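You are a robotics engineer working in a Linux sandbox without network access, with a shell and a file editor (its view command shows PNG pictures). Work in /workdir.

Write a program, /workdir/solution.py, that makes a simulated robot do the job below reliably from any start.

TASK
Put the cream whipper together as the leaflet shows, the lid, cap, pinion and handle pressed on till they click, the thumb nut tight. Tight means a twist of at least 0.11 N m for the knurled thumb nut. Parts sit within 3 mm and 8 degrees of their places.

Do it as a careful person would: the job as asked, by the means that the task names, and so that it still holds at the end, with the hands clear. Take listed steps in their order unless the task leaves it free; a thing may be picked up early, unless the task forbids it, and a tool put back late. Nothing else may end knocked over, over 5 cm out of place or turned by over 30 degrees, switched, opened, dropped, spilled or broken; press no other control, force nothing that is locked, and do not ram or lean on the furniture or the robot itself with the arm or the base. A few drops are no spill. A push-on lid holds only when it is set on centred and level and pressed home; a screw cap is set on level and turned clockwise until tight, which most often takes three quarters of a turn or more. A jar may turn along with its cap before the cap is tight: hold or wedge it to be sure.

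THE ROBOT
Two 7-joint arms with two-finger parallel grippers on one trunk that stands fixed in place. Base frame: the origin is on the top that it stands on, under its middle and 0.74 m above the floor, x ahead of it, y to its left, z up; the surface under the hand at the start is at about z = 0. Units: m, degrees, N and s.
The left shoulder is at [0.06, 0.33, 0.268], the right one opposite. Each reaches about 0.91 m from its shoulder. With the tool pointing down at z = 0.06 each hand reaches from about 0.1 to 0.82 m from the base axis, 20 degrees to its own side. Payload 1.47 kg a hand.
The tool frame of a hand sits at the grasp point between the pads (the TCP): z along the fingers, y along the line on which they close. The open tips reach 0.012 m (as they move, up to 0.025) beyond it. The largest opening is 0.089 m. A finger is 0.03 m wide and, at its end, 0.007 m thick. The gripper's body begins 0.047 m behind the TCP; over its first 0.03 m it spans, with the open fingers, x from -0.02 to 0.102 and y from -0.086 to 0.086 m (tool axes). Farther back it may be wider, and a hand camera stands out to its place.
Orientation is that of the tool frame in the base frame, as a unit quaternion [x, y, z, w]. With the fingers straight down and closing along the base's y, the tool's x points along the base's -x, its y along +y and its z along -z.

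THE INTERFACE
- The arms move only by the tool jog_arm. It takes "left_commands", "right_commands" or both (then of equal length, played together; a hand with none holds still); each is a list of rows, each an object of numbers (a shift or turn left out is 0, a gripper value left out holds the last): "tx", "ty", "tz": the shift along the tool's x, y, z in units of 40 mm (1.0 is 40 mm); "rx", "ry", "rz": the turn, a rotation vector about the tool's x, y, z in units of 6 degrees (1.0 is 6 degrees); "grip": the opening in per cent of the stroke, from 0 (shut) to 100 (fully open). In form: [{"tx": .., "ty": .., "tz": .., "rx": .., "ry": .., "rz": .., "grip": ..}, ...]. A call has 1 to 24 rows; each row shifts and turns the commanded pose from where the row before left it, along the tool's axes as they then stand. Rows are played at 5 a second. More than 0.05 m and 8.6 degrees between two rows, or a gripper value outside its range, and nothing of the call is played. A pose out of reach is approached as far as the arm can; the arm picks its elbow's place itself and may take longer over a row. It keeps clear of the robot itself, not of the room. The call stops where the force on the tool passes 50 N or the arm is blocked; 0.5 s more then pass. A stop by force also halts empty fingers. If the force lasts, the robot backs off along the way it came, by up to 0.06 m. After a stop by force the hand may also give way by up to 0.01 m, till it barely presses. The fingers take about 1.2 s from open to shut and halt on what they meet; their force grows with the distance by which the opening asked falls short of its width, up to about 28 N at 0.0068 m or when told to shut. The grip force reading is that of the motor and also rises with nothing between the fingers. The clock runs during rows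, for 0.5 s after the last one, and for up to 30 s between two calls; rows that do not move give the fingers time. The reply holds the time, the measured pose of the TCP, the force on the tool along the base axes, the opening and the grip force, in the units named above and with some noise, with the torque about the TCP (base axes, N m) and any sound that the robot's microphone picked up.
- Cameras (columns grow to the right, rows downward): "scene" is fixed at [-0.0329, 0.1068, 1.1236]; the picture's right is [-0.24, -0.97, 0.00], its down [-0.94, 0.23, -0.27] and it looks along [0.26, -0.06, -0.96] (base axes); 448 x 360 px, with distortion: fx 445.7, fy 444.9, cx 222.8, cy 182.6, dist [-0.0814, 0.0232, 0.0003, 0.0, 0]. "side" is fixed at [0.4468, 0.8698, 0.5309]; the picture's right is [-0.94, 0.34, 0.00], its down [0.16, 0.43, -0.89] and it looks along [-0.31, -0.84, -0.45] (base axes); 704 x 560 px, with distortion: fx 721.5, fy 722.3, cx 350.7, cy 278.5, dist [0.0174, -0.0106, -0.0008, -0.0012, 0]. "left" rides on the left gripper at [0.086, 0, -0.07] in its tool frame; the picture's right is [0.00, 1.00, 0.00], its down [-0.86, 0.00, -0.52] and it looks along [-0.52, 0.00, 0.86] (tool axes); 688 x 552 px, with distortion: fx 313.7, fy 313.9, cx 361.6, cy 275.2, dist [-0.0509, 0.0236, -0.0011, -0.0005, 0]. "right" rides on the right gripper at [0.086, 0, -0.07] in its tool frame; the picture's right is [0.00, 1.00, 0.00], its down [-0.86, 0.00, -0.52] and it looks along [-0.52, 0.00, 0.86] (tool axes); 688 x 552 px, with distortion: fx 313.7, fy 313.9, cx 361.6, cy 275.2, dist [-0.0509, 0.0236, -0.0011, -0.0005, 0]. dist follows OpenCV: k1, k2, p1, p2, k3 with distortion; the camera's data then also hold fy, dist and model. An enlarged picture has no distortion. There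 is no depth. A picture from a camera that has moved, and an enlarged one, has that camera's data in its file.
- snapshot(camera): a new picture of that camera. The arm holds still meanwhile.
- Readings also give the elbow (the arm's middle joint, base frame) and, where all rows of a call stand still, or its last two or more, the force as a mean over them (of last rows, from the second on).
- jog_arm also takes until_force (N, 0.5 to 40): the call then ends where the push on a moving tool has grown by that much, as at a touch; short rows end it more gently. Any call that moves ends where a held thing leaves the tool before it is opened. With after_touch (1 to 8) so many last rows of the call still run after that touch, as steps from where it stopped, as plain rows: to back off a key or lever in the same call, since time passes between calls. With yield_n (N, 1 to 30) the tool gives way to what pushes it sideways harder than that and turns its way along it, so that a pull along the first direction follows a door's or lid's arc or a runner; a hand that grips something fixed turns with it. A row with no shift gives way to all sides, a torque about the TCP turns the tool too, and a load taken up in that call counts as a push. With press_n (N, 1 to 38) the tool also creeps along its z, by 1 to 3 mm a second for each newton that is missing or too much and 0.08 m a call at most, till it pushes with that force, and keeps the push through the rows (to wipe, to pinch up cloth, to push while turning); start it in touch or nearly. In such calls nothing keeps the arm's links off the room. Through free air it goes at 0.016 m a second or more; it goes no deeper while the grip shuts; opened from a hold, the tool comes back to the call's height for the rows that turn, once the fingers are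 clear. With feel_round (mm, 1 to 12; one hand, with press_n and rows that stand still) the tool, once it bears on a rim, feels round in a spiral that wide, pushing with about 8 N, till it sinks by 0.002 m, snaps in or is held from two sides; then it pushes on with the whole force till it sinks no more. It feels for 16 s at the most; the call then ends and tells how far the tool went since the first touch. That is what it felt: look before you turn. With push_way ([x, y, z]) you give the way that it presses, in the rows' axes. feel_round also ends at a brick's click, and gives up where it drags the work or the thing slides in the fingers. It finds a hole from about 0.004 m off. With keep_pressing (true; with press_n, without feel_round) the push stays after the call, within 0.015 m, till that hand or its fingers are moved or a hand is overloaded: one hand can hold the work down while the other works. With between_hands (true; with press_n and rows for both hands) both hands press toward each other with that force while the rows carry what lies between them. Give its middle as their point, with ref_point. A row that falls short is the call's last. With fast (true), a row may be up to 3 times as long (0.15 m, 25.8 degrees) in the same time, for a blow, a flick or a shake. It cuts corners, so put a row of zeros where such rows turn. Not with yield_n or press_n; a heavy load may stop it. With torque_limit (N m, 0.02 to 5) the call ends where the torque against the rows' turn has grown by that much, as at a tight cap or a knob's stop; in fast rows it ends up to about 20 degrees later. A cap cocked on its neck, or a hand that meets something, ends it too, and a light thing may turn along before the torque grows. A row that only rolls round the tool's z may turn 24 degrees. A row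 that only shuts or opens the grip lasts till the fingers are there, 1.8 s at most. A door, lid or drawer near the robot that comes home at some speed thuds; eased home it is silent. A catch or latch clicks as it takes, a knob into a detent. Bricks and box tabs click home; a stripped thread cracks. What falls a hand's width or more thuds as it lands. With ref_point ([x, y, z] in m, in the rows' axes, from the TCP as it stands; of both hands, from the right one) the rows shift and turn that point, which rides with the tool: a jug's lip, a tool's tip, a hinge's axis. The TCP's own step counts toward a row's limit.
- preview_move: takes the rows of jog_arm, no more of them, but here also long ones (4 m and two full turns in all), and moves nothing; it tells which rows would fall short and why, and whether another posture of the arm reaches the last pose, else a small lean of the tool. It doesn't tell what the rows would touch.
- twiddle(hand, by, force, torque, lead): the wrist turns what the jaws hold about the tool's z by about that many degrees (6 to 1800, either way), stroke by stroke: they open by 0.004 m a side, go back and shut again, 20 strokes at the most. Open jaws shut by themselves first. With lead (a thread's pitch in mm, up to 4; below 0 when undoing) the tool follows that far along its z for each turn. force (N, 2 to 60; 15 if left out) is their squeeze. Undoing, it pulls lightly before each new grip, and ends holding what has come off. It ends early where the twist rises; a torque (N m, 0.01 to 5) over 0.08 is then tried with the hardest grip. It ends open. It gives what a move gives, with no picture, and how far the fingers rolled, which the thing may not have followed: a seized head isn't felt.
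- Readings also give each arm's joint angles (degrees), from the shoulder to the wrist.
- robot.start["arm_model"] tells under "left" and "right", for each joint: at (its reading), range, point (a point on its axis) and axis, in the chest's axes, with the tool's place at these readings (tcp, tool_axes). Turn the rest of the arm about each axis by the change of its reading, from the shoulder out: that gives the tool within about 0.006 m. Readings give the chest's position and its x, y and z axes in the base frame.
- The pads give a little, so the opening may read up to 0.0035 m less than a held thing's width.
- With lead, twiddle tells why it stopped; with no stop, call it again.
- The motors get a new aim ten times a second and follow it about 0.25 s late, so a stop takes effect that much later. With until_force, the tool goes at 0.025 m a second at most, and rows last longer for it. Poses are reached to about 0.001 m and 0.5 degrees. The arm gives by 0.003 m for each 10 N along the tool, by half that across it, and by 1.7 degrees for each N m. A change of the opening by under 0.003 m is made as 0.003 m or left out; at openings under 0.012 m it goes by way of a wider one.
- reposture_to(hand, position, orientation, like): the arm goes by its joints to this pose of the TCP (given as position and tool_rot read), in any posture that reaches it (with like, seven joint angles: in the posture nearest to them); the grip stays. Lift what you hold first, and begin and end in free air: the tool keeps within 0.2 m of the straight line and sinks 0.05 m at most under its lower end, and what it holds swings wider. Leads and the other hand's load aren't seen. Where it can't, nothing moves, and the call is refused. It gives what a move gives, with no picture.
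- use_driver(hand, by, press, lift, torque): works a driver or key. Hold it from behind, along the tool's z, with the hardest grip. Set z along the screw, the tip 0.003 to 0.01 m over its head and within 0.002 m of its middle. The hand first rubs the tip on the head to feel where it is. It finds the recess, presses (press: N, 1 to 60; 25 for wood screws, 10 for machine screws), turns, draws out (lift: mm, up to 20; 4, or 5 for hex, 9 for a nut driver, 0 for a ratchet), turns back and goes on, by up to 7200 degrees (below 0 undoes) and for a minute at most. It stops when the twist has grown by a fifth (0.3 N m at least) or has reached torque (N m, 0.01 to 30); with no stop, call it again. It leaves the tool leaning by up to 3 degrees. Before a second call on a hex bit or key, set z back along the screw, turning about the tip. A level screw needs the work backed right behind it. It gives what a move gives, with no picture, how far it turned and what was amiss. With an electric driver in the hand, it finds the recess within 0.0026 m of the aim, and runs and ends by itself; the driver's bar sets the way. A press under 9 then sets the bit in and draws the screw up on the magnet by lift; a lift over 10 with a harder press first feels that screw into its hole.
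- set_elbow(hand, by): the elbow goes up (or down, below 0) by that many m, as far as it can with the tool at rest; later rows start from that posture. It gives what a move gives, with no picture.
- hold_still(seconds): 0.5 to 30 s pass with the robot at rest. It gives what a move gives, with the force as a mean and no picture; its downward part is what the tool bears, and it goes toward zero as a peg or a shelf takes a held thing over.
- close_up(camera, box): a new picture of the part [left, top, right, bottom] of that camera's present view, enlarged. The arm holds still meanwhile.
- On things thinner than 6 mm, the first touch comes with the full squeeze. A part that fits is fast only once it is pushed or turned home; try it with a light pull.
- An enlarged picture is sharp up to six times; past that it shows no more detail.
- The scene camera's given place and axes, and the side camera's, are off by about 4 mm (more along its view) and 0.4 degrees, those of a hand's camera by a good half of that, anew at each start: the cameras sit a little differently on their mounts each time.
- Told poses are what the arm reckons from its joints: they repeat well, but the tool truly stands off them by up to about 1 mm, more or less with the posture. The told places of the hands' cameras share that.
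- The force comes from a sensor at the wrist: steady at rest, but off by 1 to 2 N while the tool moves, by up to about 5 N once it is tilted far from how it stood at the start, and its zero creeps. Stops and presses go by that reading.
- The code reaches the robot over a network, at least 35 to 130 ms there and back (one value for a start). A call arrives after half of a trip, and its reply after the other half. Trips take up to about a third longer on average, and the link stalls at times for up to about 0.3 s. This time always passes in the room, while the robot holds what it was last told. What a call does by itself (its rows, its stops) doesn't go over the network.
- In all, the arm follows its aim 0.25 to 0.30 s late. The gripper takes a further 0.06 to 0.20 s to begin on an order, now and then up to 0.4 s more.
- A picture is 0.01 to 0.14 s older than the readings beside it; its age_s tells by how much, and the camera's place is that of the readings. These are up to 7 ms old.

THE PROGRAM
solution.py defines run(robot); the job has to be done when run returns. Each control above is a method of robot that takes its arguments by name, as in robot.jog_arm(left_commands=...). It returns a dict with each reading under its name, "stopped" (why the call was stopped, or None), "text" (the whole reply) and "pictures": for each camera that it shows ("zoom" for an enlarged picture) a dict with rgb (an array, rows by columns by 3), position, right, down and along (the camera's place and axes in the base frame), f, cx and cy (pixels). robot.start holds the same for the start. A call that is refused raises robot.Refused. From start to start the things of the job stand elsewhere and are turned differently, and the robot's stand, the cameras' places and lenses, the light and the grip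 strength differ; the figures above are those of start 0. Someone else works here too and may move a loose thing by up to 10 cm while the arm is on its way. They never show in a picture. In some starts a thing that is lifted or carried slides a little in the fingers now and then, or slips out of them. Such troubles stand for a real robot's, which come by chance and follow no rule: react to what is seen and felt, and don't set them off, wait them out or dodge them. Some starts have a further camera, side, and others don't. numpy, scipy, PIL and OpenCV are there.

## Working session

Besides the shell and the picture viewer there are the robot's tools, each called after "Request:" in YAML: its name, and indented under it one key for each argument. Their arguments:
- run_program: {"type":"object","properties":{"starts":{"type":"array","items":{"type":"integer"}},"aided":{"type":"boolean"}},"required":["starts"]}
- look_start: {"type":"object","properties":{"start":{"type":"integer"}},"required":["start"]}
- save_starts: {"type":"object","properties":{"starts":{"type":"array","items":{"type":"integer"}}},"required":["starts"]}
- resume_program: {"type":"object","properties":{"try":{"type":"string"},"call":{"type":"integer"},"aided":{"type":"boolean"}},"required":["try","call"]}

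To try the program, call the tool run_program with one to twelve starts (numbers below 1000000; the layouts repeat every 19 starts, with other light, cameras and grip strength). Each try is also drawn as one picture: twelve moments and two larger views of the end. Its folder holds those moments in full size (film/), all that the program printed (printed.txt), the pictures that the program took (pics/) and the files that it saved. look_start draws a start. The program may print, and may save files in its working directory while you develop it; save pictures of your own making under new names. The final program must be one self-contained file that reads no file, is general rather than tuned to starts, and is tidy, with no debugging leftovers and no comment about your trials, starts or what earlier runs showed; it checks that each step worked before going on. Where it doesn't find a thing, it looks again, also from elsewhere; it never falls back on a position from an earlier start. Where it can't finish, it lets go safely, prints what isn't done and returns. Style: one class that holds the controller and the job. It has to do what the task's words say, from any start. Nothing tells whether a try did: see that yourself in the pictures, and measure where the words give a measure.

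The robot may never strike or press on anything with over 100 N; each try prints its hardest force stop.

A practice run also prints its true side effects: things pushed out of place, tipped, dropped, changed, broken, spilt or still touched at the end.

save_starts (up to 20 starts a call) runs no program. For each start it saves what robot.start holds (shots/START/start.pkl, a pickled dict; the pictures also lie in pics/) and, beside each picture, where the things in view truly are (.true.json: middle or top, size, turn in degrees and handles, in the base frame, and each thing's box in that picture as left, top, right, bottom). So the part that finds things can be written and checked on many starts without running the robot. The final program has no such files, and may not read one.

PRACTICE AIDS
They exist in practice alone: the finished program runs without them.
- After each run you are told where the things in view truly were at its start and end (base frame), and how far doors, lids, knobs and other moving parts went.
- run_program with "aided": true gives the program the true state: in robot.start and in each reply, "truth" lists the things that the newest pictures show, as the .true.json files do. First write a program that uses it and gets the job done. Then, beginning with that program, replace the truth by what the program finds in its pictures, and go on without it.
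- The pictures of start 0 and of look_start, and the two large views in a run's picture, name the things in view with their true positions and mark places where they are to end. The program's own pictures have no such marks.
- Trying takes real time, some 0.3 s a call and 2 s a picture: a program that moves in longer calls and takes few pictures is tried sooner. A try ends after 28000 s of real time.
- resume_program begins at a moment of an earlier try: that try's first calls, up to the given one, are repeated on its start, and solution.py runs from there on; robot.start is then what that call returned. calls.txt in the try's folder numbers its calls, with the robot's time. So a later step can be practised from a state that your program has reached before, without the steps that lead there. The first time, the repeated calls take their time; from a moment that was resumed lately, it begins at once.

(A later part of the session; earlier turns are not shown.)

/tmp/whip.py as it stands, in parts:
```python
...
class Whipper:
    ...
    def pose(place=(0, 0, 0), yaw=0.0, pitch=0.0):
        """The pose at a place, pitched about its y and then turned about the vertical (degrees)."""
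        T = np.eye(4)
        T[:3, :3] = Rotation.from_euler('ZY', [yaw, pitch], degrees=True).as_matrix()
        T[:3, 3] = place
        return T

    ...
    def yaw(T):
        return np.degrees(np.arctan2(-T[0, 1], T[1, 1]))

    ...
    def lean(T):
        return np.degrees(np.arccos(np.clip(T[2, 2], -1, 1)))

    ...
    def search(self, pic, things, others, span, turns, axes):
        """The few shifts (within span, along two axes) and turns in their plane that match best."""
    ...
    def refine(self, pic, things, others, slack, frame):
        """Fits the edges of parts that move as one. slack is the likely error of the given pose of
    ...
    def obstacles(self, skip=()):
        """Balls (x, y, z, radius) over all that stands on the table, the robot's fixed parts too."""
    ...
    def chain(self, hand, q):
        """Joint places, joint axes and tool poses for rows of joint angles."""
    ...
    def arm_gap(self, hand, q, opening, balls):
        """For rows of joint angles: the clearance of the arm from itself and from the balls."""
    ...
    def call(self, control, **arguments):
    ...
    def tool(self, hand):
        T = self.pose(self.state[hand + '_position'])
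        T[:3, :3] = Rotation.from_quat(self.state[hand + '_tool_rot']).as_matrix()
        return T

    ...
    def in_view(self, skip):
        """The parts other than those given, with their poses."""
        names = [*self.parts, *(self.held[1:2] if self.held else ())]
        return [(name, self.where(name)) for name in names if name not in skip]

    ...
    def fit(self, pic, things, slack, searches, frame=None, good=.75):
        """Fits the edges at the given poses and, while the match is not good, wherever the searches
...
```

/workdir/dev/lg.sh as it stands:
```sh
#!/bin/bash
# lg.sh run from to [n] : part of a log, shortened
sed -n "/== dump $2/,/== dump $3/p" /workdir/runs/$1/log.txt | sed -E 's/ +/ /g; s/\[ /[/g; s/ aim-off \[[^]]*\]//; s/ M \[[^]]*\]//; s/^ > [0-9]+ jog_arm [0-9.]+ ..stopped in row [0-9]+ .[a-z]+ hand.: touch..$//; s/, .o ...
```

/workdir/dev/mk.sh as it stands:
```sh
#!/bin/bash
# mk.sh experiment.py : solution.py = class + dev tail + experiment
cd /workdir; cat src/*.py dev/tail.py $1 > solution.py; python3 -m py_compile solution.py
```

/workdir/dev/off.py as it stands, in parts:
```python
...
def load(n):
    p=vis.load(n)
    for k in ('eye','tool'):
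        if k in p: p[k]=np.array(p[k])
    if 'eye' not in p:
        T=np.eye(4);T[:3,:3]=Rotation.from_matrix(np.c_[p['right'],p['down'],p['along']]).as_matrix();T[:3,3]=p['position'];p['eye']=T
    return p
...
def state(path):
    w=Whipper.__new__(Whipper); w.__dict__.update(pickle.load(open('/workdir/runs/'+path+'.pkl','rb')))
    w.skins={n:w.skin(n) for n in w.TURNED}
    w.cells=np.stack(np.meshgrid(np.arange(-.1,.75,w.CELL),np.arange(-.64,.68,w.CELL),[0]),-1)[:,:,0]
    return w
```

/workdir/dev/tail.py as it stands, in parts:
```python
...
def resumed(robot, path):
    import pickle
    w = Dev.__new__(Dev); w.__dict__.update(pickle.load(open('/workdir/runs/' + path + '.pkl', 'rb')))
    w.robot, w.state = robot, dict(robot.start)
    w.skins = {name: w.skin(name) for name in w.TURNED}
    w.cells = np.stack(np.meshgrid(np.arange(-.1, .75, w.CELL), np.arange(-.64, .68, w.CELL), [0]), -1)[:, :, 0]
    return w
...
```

```bash
cd /workdir; cat > dev/e14.py <<'EOF'
def run(robot):
    w = resumed(robot, '025_start54/state_pinion')
    s = w.state
    for h in w.HANDS: print(h, s[h + '_position'], s[h + '_tool_rot'], s[h + '_joint angles'], w.yaw(w.tool(h)), w.lean(w.tool(h))); w.aims[h] = w.tool(h)
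    print(w.arms['left']['range'])
    def go(q, like=True):
        T = w.chain('left', np.array([q], float))[2][0]
        try:
            r = w.call('reposture_to', hand='left', position=T[:3, 3].tolist(), orientation=Rotation.from_matrix(T[:3, :3]).as_quat().tolist(), **({'like': list(map(float, q))} if like else {}))
            print('ok', q, w.state['left_joint angles'], w.state['t'])
            return True
        except robot.Refused:
            return False
    q0 = np.array(s['left_joint angles']); q1 = np.array([23.38, -15.03, -0.58, 129.68, 3.85, 74.62, 21.47])
    P = w.chain('left', np.linspace(q0, q1, 11))[2]
    print(P[:, :3, 3])
    print(w.arm_gap('left', np.linspace(q0, q1, 11), .02, w.obstacles()) * 1000)
    go(q1) or go(q1, False) or go([-75.0, -5, 0, 105, 0, 85, 0]) or go((q0 + q1) / 2) or go(q0 + .1 * (q1 - q0))
    print(w.state['left_joint angles'])
    go(q1)
EOF
dev/mk.sh dev/e14.py
```

```text
(no output)
```

Request:
resume_program:
  try: "025_start54"
  call: 246

```text
start 54: the program ran to its end; ended at 370 s after 3 calls; force stops 0; side effects: dairy pinion is still touched; picture: runs/026_start54/film.png
truly, at the start (base frame, m): whipper jar middle [0.135, 0.048, 0.055], turned -18.0 degrees; wooden dasher middle [0.45, 0.205, 0.062], turned -40.0 degrees; rubber sealing ring middle [0.377, 0.48, 0.004], turned -129.0 degrees; black spacer middle [0.397, -0.046, 0.005], turned 88.0 degrees; crank wheel middle [0.118, -0.161, 0.012], turned 44.0 degrees; whipper lid middle [0.393, -0.201, 0.028], turned -155.0 degrees; strainer cap middle [0.299, -0.063, 0.009], turned -174.0 degrees; brass pinion middle [0.184, 0.157, 0.01], turned -87.0 degrees; knurled thumb nut middle [0.358, -0.344, 0.008],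 turned 11.0 degrees; crank handle middle [0.273, 0.045, 0.009], turned -17.0 degrees; whipper leaflet middle [0.687, 0.097, 0.133], turned -82.0 degrees
truly, at the end (base frame, m): whipper jar middle [0.135, 0.043, 0.055], turned -19.0 degrees; wooden dasher middle [0.135, 0.044, 0.071], turned -130.0 degrees; rubber sealing ring middle [0.135, 0.043, 0.098], turned -169.0 degrees; black spacer middle [0.397, -0.046, 0.005], turned 88.0 degrees; crank wheel middle [0.118, -0.161, 0.012], turned 44.0 degrees; whipper lid middle [0.135, 0.043, 0.13], turned 40.0 degrees; strainer cap middle [0.148, 0.008, 0.125], turned 5.0 degrees; brass pinion middle [0.38, 0.179, 0.218], turned 92.0 degrees; knurled thumb nut middle [0.358, -0.344, 0.008], turned 11.0 degrees; crank handle middle [0.273, 0.045, 0.009], turned -17.0 degrees; whipper leaflet middle [0.687, 0.097, 0.133], turned -82.0 degrees
```

```bash
cd /workdir; cut -c1-250 runs/026_start54/log.txt
```

```text
left [0.1831, 0.1632, 0.2371] [0.686, 0.722, -0.06, 0.062] [39.4, -29.3, 2.8, 142.0, -170.2, -60.7, -49.5] -87.07856798594571 170.0975351524363
right [0.1723, -0.7475, 0.3288] [0.793, -0.607, -0.035, -0.027] [-69.7, -4.9, -5.0, 104.8, -0.4, 85.0, 0.4] 105.13482650839218 174.9310379780517
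[[-175.  175.]
 [-116.  118.]
 [-175.  175.]
 [  -3.  181.]
 [-175.  175.]
 [ -95.  178.]
 [-175.  175.]]
[[ 0.18  0.16  0.24]
 [ 0.2   0.07  0.25]
 [ 0.25 -0.    0.29]
 [ 0.32 -0.04  0.34]
 [ 0.4  -0.03  0.38]
 [ 0.47  0.01  0.4 ]
 [ 0.52  0.08  0.38]
 [ 0.53  0.14  0.35]
 [ 0.5   0.18  0.3 ]
 [ 0.45  0.2   0.26]
 [ 0.38  0.18  0.24]]
[  0.2   26.86  48.24  63.16  71.89  81.16  91.87 102.36 110.32 114.02 116.06]
REFUSED reposture_to {'hand': 'left', 'position': array([0.38, 0.18, 0.24]), 'orientation': array([ 1.  , -0.  , -0.09, -0.  ]), 'like': array([ 23.38, -15.03,  -0.58, 129.68,   3.85,  74.62,  21.47])} it found no way there; nothing moved
ok [ 23.38 -15.03  -0.58 129.68   3.85  74.62  21.47] [37.4, 15.3, -18.4, 99.8, -171.9, -75.4, -163.2] 369.6
[37.4, 15.3, -18.4, 99.8, -171.9, -75.4, -163.2]
REFUSED reposture_to {'hand': 'left', 'position': array([0.38, 0.18, 0.24]), 'orientation': array([ 1.  , -0.  , -0.09, -0.  ]), 'like': array([ 23.38, -15.03,  -0.58, 129.68,   3.85,  74.62,  21.47])} it found no way there; nothing moved
```

```bash
cd /workdir; cat > dev/slips.py <<'EOF'
import re,sys,glob
for d in sorted(glob.glob(sys.argv[1])):
    try: L=open(d+'/log.txt').read().split('\n')
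    except FileNotFoundError: continue
    grips=sum('gripped' in l for l in L)
    out=[]
    for i,l in enumerate(L):
        m=re.match(r'Setback: the (\w+) has slipped',l)
        if not m: continue
        n=m[1]; g=[j for j in range(i) if 'gripped '+n in L[j]][-1]
        t0=float(re.search(r' t ([\d.]+)',L[g])[1])
        ev=[x for x in L[g:i] if x.startswith('   >')]
        last=ev[-1].split() if ev else ['']*4
        at=[re.search(r'at \[([^\]]*)\]',x)[1].split() for x in L[:g] if re.match(r'k\d+_measure_'+n,x)][-1]
        aft=[x for x in L[i:i+200] if re.match(r'k\d+_measure_'+n,x)]
        a=re.search(r'at \[([^\]]*)\] lean ([\d.]+)',aft[0]) if aft else None
        out.append(f"  {n} +{float(last[3])-t0 if ev else -1:.1f}s {last[2]} {' '.join(last[4:])[:60]} from {[round(float(v)) for v in at[:2]]} to {[round(float(v)) for v in a[1].split()[:2]] if a else None} lean {a[2] if a else ''}")
    slides=sum(1 for l in L if '_load_' in l and (m:=re.search(r'change \[([^\]]*)\]',l)) and max(abs(float(v)) for v in m[1].split())>3.5)
    print(d.split('/')[-1],'grips',grips,'slides',slides); print(*out,sep='\n',end='\n' if out else '')
EOF
python3 dev/slips.py 'runs/02[45]_*'
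```

```text
024_start38 grips 18 slides 18
024_start39 grips 9 slides 2
024_start40 grips 14 slides 0
  ring +-1.0s   from [268, 520] to [185, 169] lean 0.1
  ring +-1.0s   from [185, 169] to [187, 170] lean 0.1
024_start41 grips 13 slides 5
024_start42 grips 2 slides 0
024_start43 grips 2 slides 2
025_start44 grips 8 slides 0
025_start45 grips 16 slides 1
  ring +-1.0s   from [439, 368] to [444, 370] lean 0.0
025_start46 grips 1 slides 0
  dasher +-1.0s   from [398, 198] to None lean 
025_start47 grips 8 slides 0
025_start48 grips 16 slides 2
  pinion +-1.0s   from [437, 184] to [312, 45] lean 90.0
  wheel +-1.0s   from [318, 140] to [323, 101] lean 0.0
  wheel +-1.0s   from [323, 101] to [322, 102] lean 0.0
  handle +-1.0s   from [468, 19] to [207, 93] lean 85.9
025_start49 grips 2 slides 0
  ring +5.3s jog_arm ['head pan, tilt: [4.7, 66.4]'] from [228, 321] to None lean 
025_start50 grips 8 slides 0
  lid +-1.0s   from [437, -470] to [438, -483] lean 0.0
025_start51 grips 11 slides 7
025_start52 grips 10 slides 0
  nut +-1.0s   from [145, 42] to [190, 144] lean 0.0
025_start53 grips 10 slides 0
025_start54 grips 5 slides 0
025_start55 grips 17 slides 1
  ring +2.7s jog_arm ['head pan, tilt: [2.8, 64.8]'] from [350, 447] to [375, 447] lean 0.0
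  ring +1.0s jog_arm ['head pan, tilt: [2.8, 64.8]'] from [375, 447] to [383, 446] lean 0.0
  cap +5.1s jog_arm ['head pan, tilt: [2.8, 64.8]'] from [241, -423] to [305, -396] lean 90.0
  nut +2.6s jog_arm ['head pan, tilt: [2.8, 64.8]'] from [85, -37] to [88, -116] lean 0.0
```

```bash
cd /workdir; dev/lg.sh 025_start46 dasher end 12 200; dev/lg.sh 025_start49 ring end 14 200; ls runs/025_start49/film; python3 - <<'EOF'
import cv2,glob
ims=[]
for s in (46,49):
    f=sorted(glob.glob(f'/workdir/runs/025_start{s}/film/*'))
    im=cv2.imread(f[-1]); print(f[-1], im.shape); ims.append(cv2.resize(im,(800,int(800*im.shape[0]/im.shape[1]))))
cv2.imwrite('/workdir/v/a.png',cv2.hconcat(ims))
EOF
```

```text
== dump dasher call 120 t 181.2 cpu 61
k080_measure_dasher s90 at [398.24 197.52 -0.01] lean 0.0 yaw 18.4 ERR [0.21 -0.48 -0.51] tilt 0
 gripped dasher off [-0.12 -0.72 -0.15] tilt 0 l t 197.1 F [0.3, -0.2, 0.6] w 0.018
k081_load_dasher s87 at [398.27 196.56 50.68] lean 0.3 yaw 18.4 own [1.09 -0.45 99.64] change [1.26 -0.34 0.44] rot [-0.03 0.41 0.08] ERR [-0.09 -0.51 -0.82] tilt 0
Setback: the dasher has slipped out of the fingers.
 TRUTH dasher [398. 197. 113.] -> [92. 142. 29.] tilt 90 call 134
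spot dasher [0.13 0.19 0. ] 0.51 ['dasher']
k082_identify_dasher s69 at [118.61 160.15 -0.63] lean 0.1 yaw -12.4
 -> None 0
spot dasher [0.58 0.6 0. ] 0.51 ['dasher']
k083_identify_dasher s12 at [577.73 601.32 -0.19] lean 0.0 yaw 3.9
 -> None 0
== dump ring call 132 t 205.9 cpu 91
 > 133 jog_arm 212.0 ['head pan, tilt: [4.7, 66.4]']
 > 134 reposture_to 214.4 ['head pan, tilt: [4.7, 66.4]']
 > 136 jog_arm 215.8 ['head pan, tilt: [4.7, 66.4]']
 > 137 jog_arm 217.4 ['head pan, tilt: [4.7, 66.4]']
k134_measure_ring s94 at [227.82 321.46 0.45] lean 0.0 yaw 0.0 ERR [0.82 -0.54 -0.3 ] tilt 0
 TRUTH paddle [632. 440. 5.] -> [632. 530. 5.] tilt 0 call 139
 > 139 jog_arm 218.6 ['head pan, tilt: [4.7, 66.4]']
 TRUTH paddle [632. 530. 5.] -> [632. 440. 5.] tilt 0 call 140
 TRUTH paddle [632. 440. 5.] -> [632. 530. 5.] tilt 0 call 140
 > 140 jog_arm 221.1 ['head pan, tilt: [4.7, 66.4]']
 TRUTH paddle [632. 530. 5.] -> [632. 440. 5.] tilt 0 call 141
 TRUTH paddle [632. 440. 5.] -> [632. 530. 5.] tilt 0 call 141
 > 141 jog_arm 222.5 ['head pan, tilt: [4.7, 66.4]']
00_0s.png
01_41s.png
02_81s.png
03_113s.png
04_173s.png
05_241s.png
06_341s.png
07_476s.png
08_665s.png
09_782s.png
10_917s.png
11_1031s.png
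/workdir/runs/025_start46/film/11_1412s.png (400, 640, 3)
/workdir/runs/025_start49/film/11_1031s.png (400, 640, 3)
```

View /workdir/v/a.png

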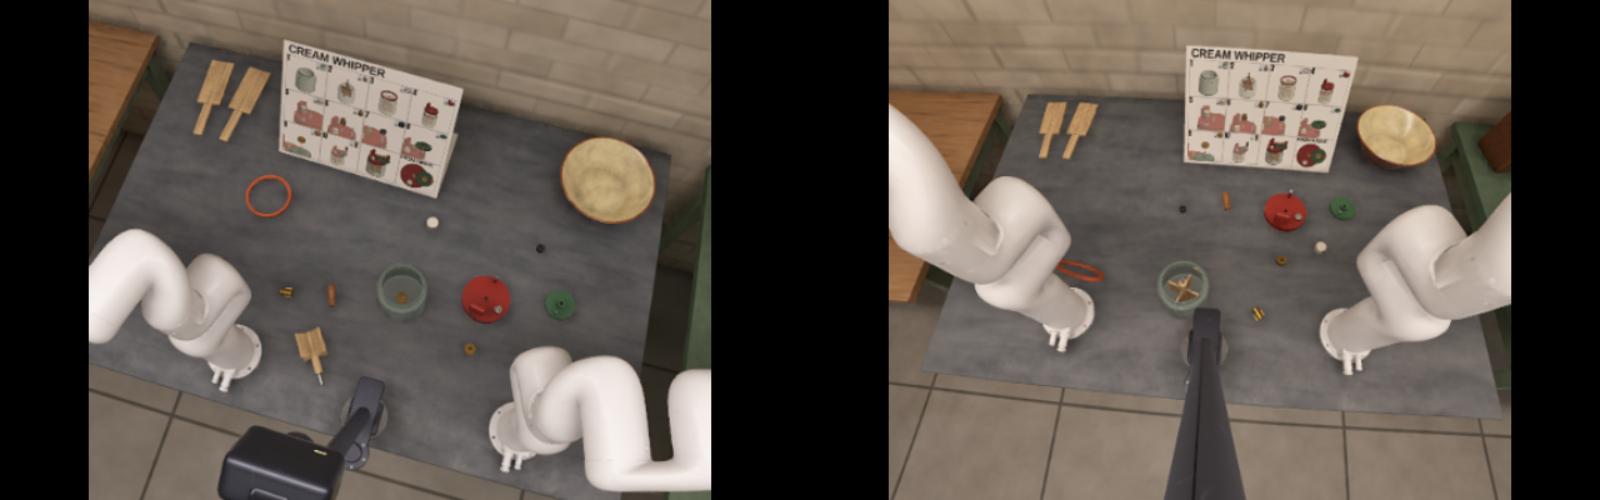

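```bash
cd /workdir; grep -E "^calibration" runs/025_start51/log.txt | sed -E 's/ +/ /g' | cut -c1-220 | head -8; grep -E "_calibrate_" runs/025_start51/log.txt | sed -E 's/ +/ /g' | sed -n '7,20p' | cut -c1-150; echo; for d in runs/025_*; do grep -E "^calibration" $d/log.txt | python3 -c "
import sys,re
for l in list(sys.stdin)[:3]:
    b=re.findall(r'\[([^\]]*)\]',l); print(l.split()[1][0], max(abs(float(v)) for v in b[2].split()), end='; ')
"; done
```

```text
calibration right [ 1.42 0.52 -5.03] [-0.14 -0.01 -0.08] [-0.02 0.19 -0.06 0.07 0.31 0.09 0.1 0.15 0.05 0.05 0. -0.03 -0.28 -0.26 -0.29 0.08 -0.39 0.22]
calibration left [1.27 0.33 3.39] [-0.05 0.06 0.01] [ 0.09 0.03 0.85 0.08 -0.12 -5.11 -0.01 0.01 0.9 -0.05 -0.13 1.32 0.05 0.13 1.01 -0.15 0.08 1.04]
calibration left [1.4 0.01 3.17] [-0.11 0.03 -0.02] [ 0.17 0.02 0.94 0.1 -0.07 -5.16 0.09 0.08 0.96 0.05 -0.13 1.46 -0.14 0.23 0.88 -0.28 -0.12 0.92]
calibration left [1.18 0.23 3.4 ] [-0.07 0.07 0.01] [ 0.16 0.21 0.95 0.05 -0.15 -5.02 -0.16 0.15 0.93 -0. -0.07 1.14 -0.05 -0.03 0.91 0. -0.11 1.1 ]
calibration left [0.77 0.28 3.48] [-0.06 0.12 0.06] [ 0.08 0.04 0.73 0.18 -0.14 -5.07 0.03 -0.12 0.88 -0.15 0. 1.22 -0.02 0.11 1.15 -0.12 0.12 1.12]
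calibration left [1.38 0.31 3.25] [-0.05 0.03 -0.02] [ 0. 0.01 0.73 -0.02 -0.09 -4.9 -0.06 0.03 0.9 0.13 0.06 1.26 -0.1 0.1 0.88 0.06 -0.12 1.14]
calibration left [1.61 0.98 3.6 ] [ 0.08 -0.02 -0.04] [-0. 0.16 0.72 0.13 -0.04 -5. -0.06 -0. 1.04 -0.09 -0.1 1.04 0.02 -0.04 1.17 0. 0.02 1.05]
calibration left [1.28 0.57 3.49] [-0.01 0.04 0. ] [ 0.09 0.11 0.77 -0.03 -0.2 -5.04 -0.2 0.08 0.75 -0.03 -0.03 1.33 0.1 -0.02 1.03 0.07 0.07 1.17]
k058_calibrate_ring s94 at [346.22 403.23 3.51] lean 0.0 yaw 0.0 ERR [2.22 1.23 2.76] tilt 0
k059_calibrate_ring s60 at [341.31 402.66 -2.45] lean 0.1 yaw -0.0 ERR [-2.68 0.66 -3.2 ] tilt 0
k060_calibrate_ring s93 at [344.04 398.76 3.56] lean 0.1 yaw -0.0 ERR [ 0.04 -3.23 2.81] tilt 0
k061_calibrate_ring s92 at [343.96 398.77 3.98] lean 0.1 yaw 0.0 ERR [-0.05 -3.23 3.23] tilt 0
k062_calibrate_ring s92 at [341.44 402.88 3.67] lean 0.1 yaw 0.0 ERR [-2.56 0.89 2.92] tilt 0
k063_calibrate_ring s94 at [345.88 403.16 3.69] lean 0.1 yaw 0.0 ERR [1.88 1.15 2.94] tilt 0
k064_calibrate_lid s84 at [ 393.29 -266.34 3.14] lean 0.1 yaw 10.1 ERR [-0.66 -3.3 2.54] tilt 0
k065_calibrate_lid s88 at [ 391.93 -260.56 2.63] lean 0.2 yaw 10.2 ERR [-2.06 2.36 2.03] tilt 0
k066_calibrate_lid s86 at [ 396.18 -262.02 3.5 ] lean 0.1 yaw 10.1 ERR [2.17 0.93 2.9 ] tilt 0
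k067_calibrate_ring s94 at [346.11 403.1 3.48] lean 0.0 yaw 0.0 ERR [2.11 1.1 2.73] tilt 0
k068_calibrate_ring s61 at [341.25 402.7 -2.62] lean 0.1 yaw -0.0 ERR [-2.75 0.7 -3.37] tilt 0
k069_calibrate_ring s93 at [343.91 398.87 3.5 ] lean 0.1 yaw -0.0 ERR [-0.09 -3.13 2.75] tilt 0
k070_calibrate_ring s92 at [343.97 398.88 4. ] lean 0.1 yaw 0.0 ERR [-0.04 -3.12 3.25] tilt 0
k071_calibrate_ring s92 at [341.16 402.81 3.42] lean 0.1 yaw 0.0 ERR [-2.83 0.81 2.67] tilt 0

r 0.33; l 0.34; r 0.37; l 5.09; l 0.24; r 0.22; l 4.63; l 0.22; r 0.2; l 0.29; r 0.38; l 0.42; r 0.17; l 0.45; r 0.45; l 0.21; r 0.39; l 5.11; l 5.16; r 0.26; l 0.16; r 0.56; l 0.35; r 0.32; l 0.44; r 0.27; l 0.43; 
```

```bash
cd /workdir; for d in runs/02[45]_*; do python3 - $d <<'EOF'
import sys,re
L=open(sys.argv[1]+'/log.txt').read().split('\n'); step='';out=[]
for i,l in enumerate(L):
    if l.startswith('== dump'): step=l.split()[2]
    if 'snap' in l and 'heard' in l:
        m=re.match(r'\s*(\w+) (\w+)',L[i+1]); out.append(f'{step}:{m[2] if m and m[1]=="pressed" else (m[1] if m else "?")}')
print(sys.argv[1][-2:],*out, end=' | ')
EOF
done; cat dev/t_plan.py; cat dev/off.py | head -60
```

```text
38 lid:20 cap:26 | 39 lid:20 cap:26 pinion:26 | 40 lid:26 cap:20 | 41 lid:32 cap:14 | 42 | 43 | 44 lid:20 cap:26 pinion:26 | 45 lid:26 cap:26 pinion:26 handle:14 | 46 | 47 lid:26 cap:26 pinion:32 | 48 lid:26 cap:20 pinion:20 handle:20 | 49 | 50 lid:32 cap:26 pinion:32 | 51 lid:20 cap:14 pinion:14 | 52 lid:32 cap:26 pinion:20 handle:20 | 53 lid:20 cap:20 pinion:26 | 54 lid:32 cap:26 | 55 lid:26 cap:32 pinion:14 handle:20 | from off import *
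import time,sys
from multiprocessing import Pool
def one(n):
    w=world(n); w.built=['jar']; out=[f'layout {n}']
    for name in w.STEPS:
        t0=time.time()
        if name=='dasher' and n==1: w.parts[name]=w.pose((.172,.247,0))
        if name in('pinion','handle') and len(sys.argv)>2: w.parts[name]=w.pose(w.middle(name,w.parts[name])*[1,1,0],float(sys.argv[2])*(n+1))@w.resting(name,(0,0,0),w.RESTS[name][0])
        line=''
        try:
            for k in range(3):
                way,P=w.plan(name,[])
                own=way['hold']['own']; tool=w.parts[name]@np.linalg.inv(own)
                line+=f" {way['hand'][0]}{180-w.lean(tool):.0f}"
                if P is None: break
                line+=f'>({P[0,3]:.2f},{P[1,3]:.2f},L{w.lean(P):.0f})'; w.parts[name]=P
            balls=w.obstacles([name])
            o=next(w.ranked(w.seatings(way['hand'],name,own),balls))
            line+=f"/{180-w.lean(o['tool']):.0f}"+(f" s{o['short']*1e3:.1f}" if o['short'] else '')
            w.parts[name]=w.seat(name)@w.pose(yaw=o['turn'])
        except w.Setback as e:
            line+=' FAIL'; w.parts[name]=w.seat(name)
        w.built.append(name)
        out.append(f'{name[:3]}{line} {time.time()-t0:.0f}s')
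    print(' | '.join(out),flush=True)
Pool(2).map(one,eval(sys.argv[1]),1)
# offline access to the class
import sys,glob,json,pickle,numpy as np,cv2
sys.path.insert(0,'/workdir/dev')
import vis
from scipy.spatial.transform import Rotation
np.set_printoptions(precision=2,suppress=True,linewidth=200)
ns={}
src=''.join(open(f).read() for f in sorted(glob.glob('/workdir/src/*.py')))
open('/tmp/whip.py','w').write(src)
exec(compile(src,'/tmp/whip.py','exec'),ns)
Whipper=ns['Whipper']
W=Whipper.__new__(Whipper)
def load(n):
    p=vis.load(n)
    for k in ('eye','tool'):
        if k in p: p[k]=np.array(p[k])
    if 'eye' not in p:
        T=np.eye(4);T[:3,:3]=Rotation.from_matrix(np.c_[p['right'],p['down'],p['along']]).as_matrix();T[:3,3]=p['position'];p['eye']=T
    return p
def overlay(pic,things,others=(),scale=1,crop=False,text=''):
    im=cv2.resize(pic['rgb'][...,::-1].copy(),None,fx=scale,fy=scale,interpolation=cv2.INTER_CUBIC)
    P,t=W.outline(pic,things,others)
    if len(P):
        q,n=W.in_picture(pic,P,t); o,c=W.edge_offsets(pic,q,n,3)
        for a,oo,cc in zip(q,o,c):
            col=(0,255,0) if cc>.5 and abs(oo)<2 else (255,0,255)
            cv2.circle(im,tuple(np.round(((a+.5)*scale-.5)*16).astype(int)),14,col,-1,cv2.LINE_AA,4)
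        if crop:
            a=np.maximum((q.min(0)-20)*scale,0).astype(int);b=((q.max(0)+20)*scale).astype(int); im=im[a[1]:b[1],a[0]:b[0]].copy()
    im=cv2.rotate(im,cv2.ROTATE_180)
    cv2.putText(im,text,(3,14),0,.45,(0,255,255),1)
    return im
def truth(s):
    T={}
    for f in glob.glob(f'/workdir/shots/{s%19}/pics/*.true.json'):
        for t in json.load(open(f))['things']: T[t['name'].split()[-1]]=t
    return T
class Fake:
    Refused=Exception
    def __init__(s,n): s.start=pickle.load(open(f'/workdir/shots/{n}/start.pkl','rb'))
def world(n):
    w=Whipper(Fake(n))
    for k,t in truth(n).items():
        if k in w.TURNED and k not in ('bowl',):
            w.parts[k]=w.pose([*t['centre'][:2],0],t['yaw'])
            if t['tilt']>20: w.parts[k]=w.pose(t['centre'],t['yaw'],t['tilt'])@w.pose([0,0,-w.height(k)/2])
        elif k=='leaflet':
            u, v = np.meshgrid(np.linspace(-.21, .21, 22), np.linspace(0, 1, 17))
            P = w.put(w.pose([*t['centre'][:2], 0], t['yaw']), np.c_[u.ravel(), (v.ravel() - .5) * .193, v.ravel() * .265])
            w.scenery['leaflet'] = np.c_[P, np.full(len(P), .014)]
    return w
def state(path):
    w=Whipper.__new__(Whipper); w.__dict__.update(pickle.load(open('/workdir/runs/'+path+'.pkl','rb')))
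    w.skins={n:w.skin(n) for n in w.TURNED}
    w.cells=np.stack(np.meshgrid(np.arange(-.1,.75,w.CELL),np.arange(-.64,.68,w.CELL),[0]),-1)[:,:,0]
    return w
```

```bash
cd /workdir; export OMP_NUM_THREADS=1 OPENBLAS_NUM_THREADS=1; cat > dev/t_crank.py <<'EOF'
from off import *
import time
w=state('025_start44/state_end')
for d in sorted(glob.glob('/workdir/runs/025_start*')):
    fs=sorted(glob.glob(d+'/k*_seated_wheel.png'))
    if not fs: continue
    k0=fs[0].split('/')[-1]
    fs+=[f for f in sorted(glob.glob(d+'/k*_whipper_lid.png')) if f.split('/')[-1]>k0][:5]
    line=[]
    for f in sorted(fs):
        p=load(f); allp={n:np.array(T) for n,T in p['things']+p['others']}
        if 'wheel' not in allp: continue
        w.parts=allp; w.held=None
        th=[('wheel',w.pose(allp['wheel'][:3,3],w.yaw(allp['lid'])))]
        t=time.time()
        s0=w.refine(p,th,w.in_view(['wheel']),[1,1,.5,.1,.1,8],np.eye(3))[1]
        T,s=w.fit(p,th,[1,1,.5,.1,.1,8],[(0,range(0,360,5),(0,1))])
        line.append(f"{f.split('/')[-1][1:6]} {s0:.2f}>{s:.2f} {(w.yaw(T)-w.yaw(allp['lid'])+180)%360-180:.1f}")
    print(d[-2:],*line,sep=' | ')
EOF
cd dev; python3 t_crank.py
```

```text
44 | 112_s 0.47>0.64 17.7 | 113_w 0.47>0.55 17.5 | 114_s 0.45>0.59 17.5 | 115_w 0.48>0.55 17.8 | 116_s 0.44>0.60 17.8
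45 | 134_s 0.67>0.67 -0.3 | 138_w 0.57>0.57 -0.5 | 141_w 0.41>0.41 -0.6 | 154_w 0.00>0.37 141.7 | 155_w 0.44>0.44 -0.6 | 156_w 0.49>0.49 -0.6
47 | 120_s 0.44>0.61 17.5 | 121_w 0.47>0.55 17.4 | 122_s 0.41>0.58 17.4 | 123_w 0.49>0.55 17.4 | 124_s 0.41>0.58 17.4
48 | 154_s 0.64>0.64 0.2 | 158_w 0.55>0.55 0.2 | 161_w 0.57>0.57 0.4 | 166_w 0.33>0.36 -14.1 | 167_w 0.42>0.42 -0.6 | 168_w 0.44>0.44 0.1
50 | 126_s 0.50>0.64 -13.3 | 127_w 0.50>0.57 -13.3 | 128_s 0.49>0.62 -13.2 | 129_w 0.50>0.57 -12.9 | 130_s 0.48>0.60 -13.0
51 | 223_s 0.62>0.62 0.1 | 227_w 0.59>0.59 -0.1 | 230_w 0.58>0.58 -0.0 | 235_w 0.62>0.62 0.0 | 237_w 0.58>0.63 -70.0 | 241_w 0.61>0.64 -128.9
52 | 113_s 0.60>0.60 -0.4 | 117_w 0.52>0.52 -0.7 | 133_w 0.56>0.56 -1.0 | 136_w 0.52>0.52 -1.0 | 141_w 0.00>0.16 105.1 | 144_w 0.40>0.40 -0.0
53 | 149_s 0.49>0.61 -16.7 | 150_w 0.44>0.53 -16.6 | 151_s 0.44>0.60 -16.6 | 152_w 0.44>0.54 -16.6 | 153_s 0.45>0.60 -16.6
55 | 186_s 0.59>0.59 0.1 | 193_w 0.56>0.56 0.2 | 196_w 0.49>0.49 0.1 | 205_w 0.74>0.74 0.1 | 208_w 0.44>0.47 -9.7
```

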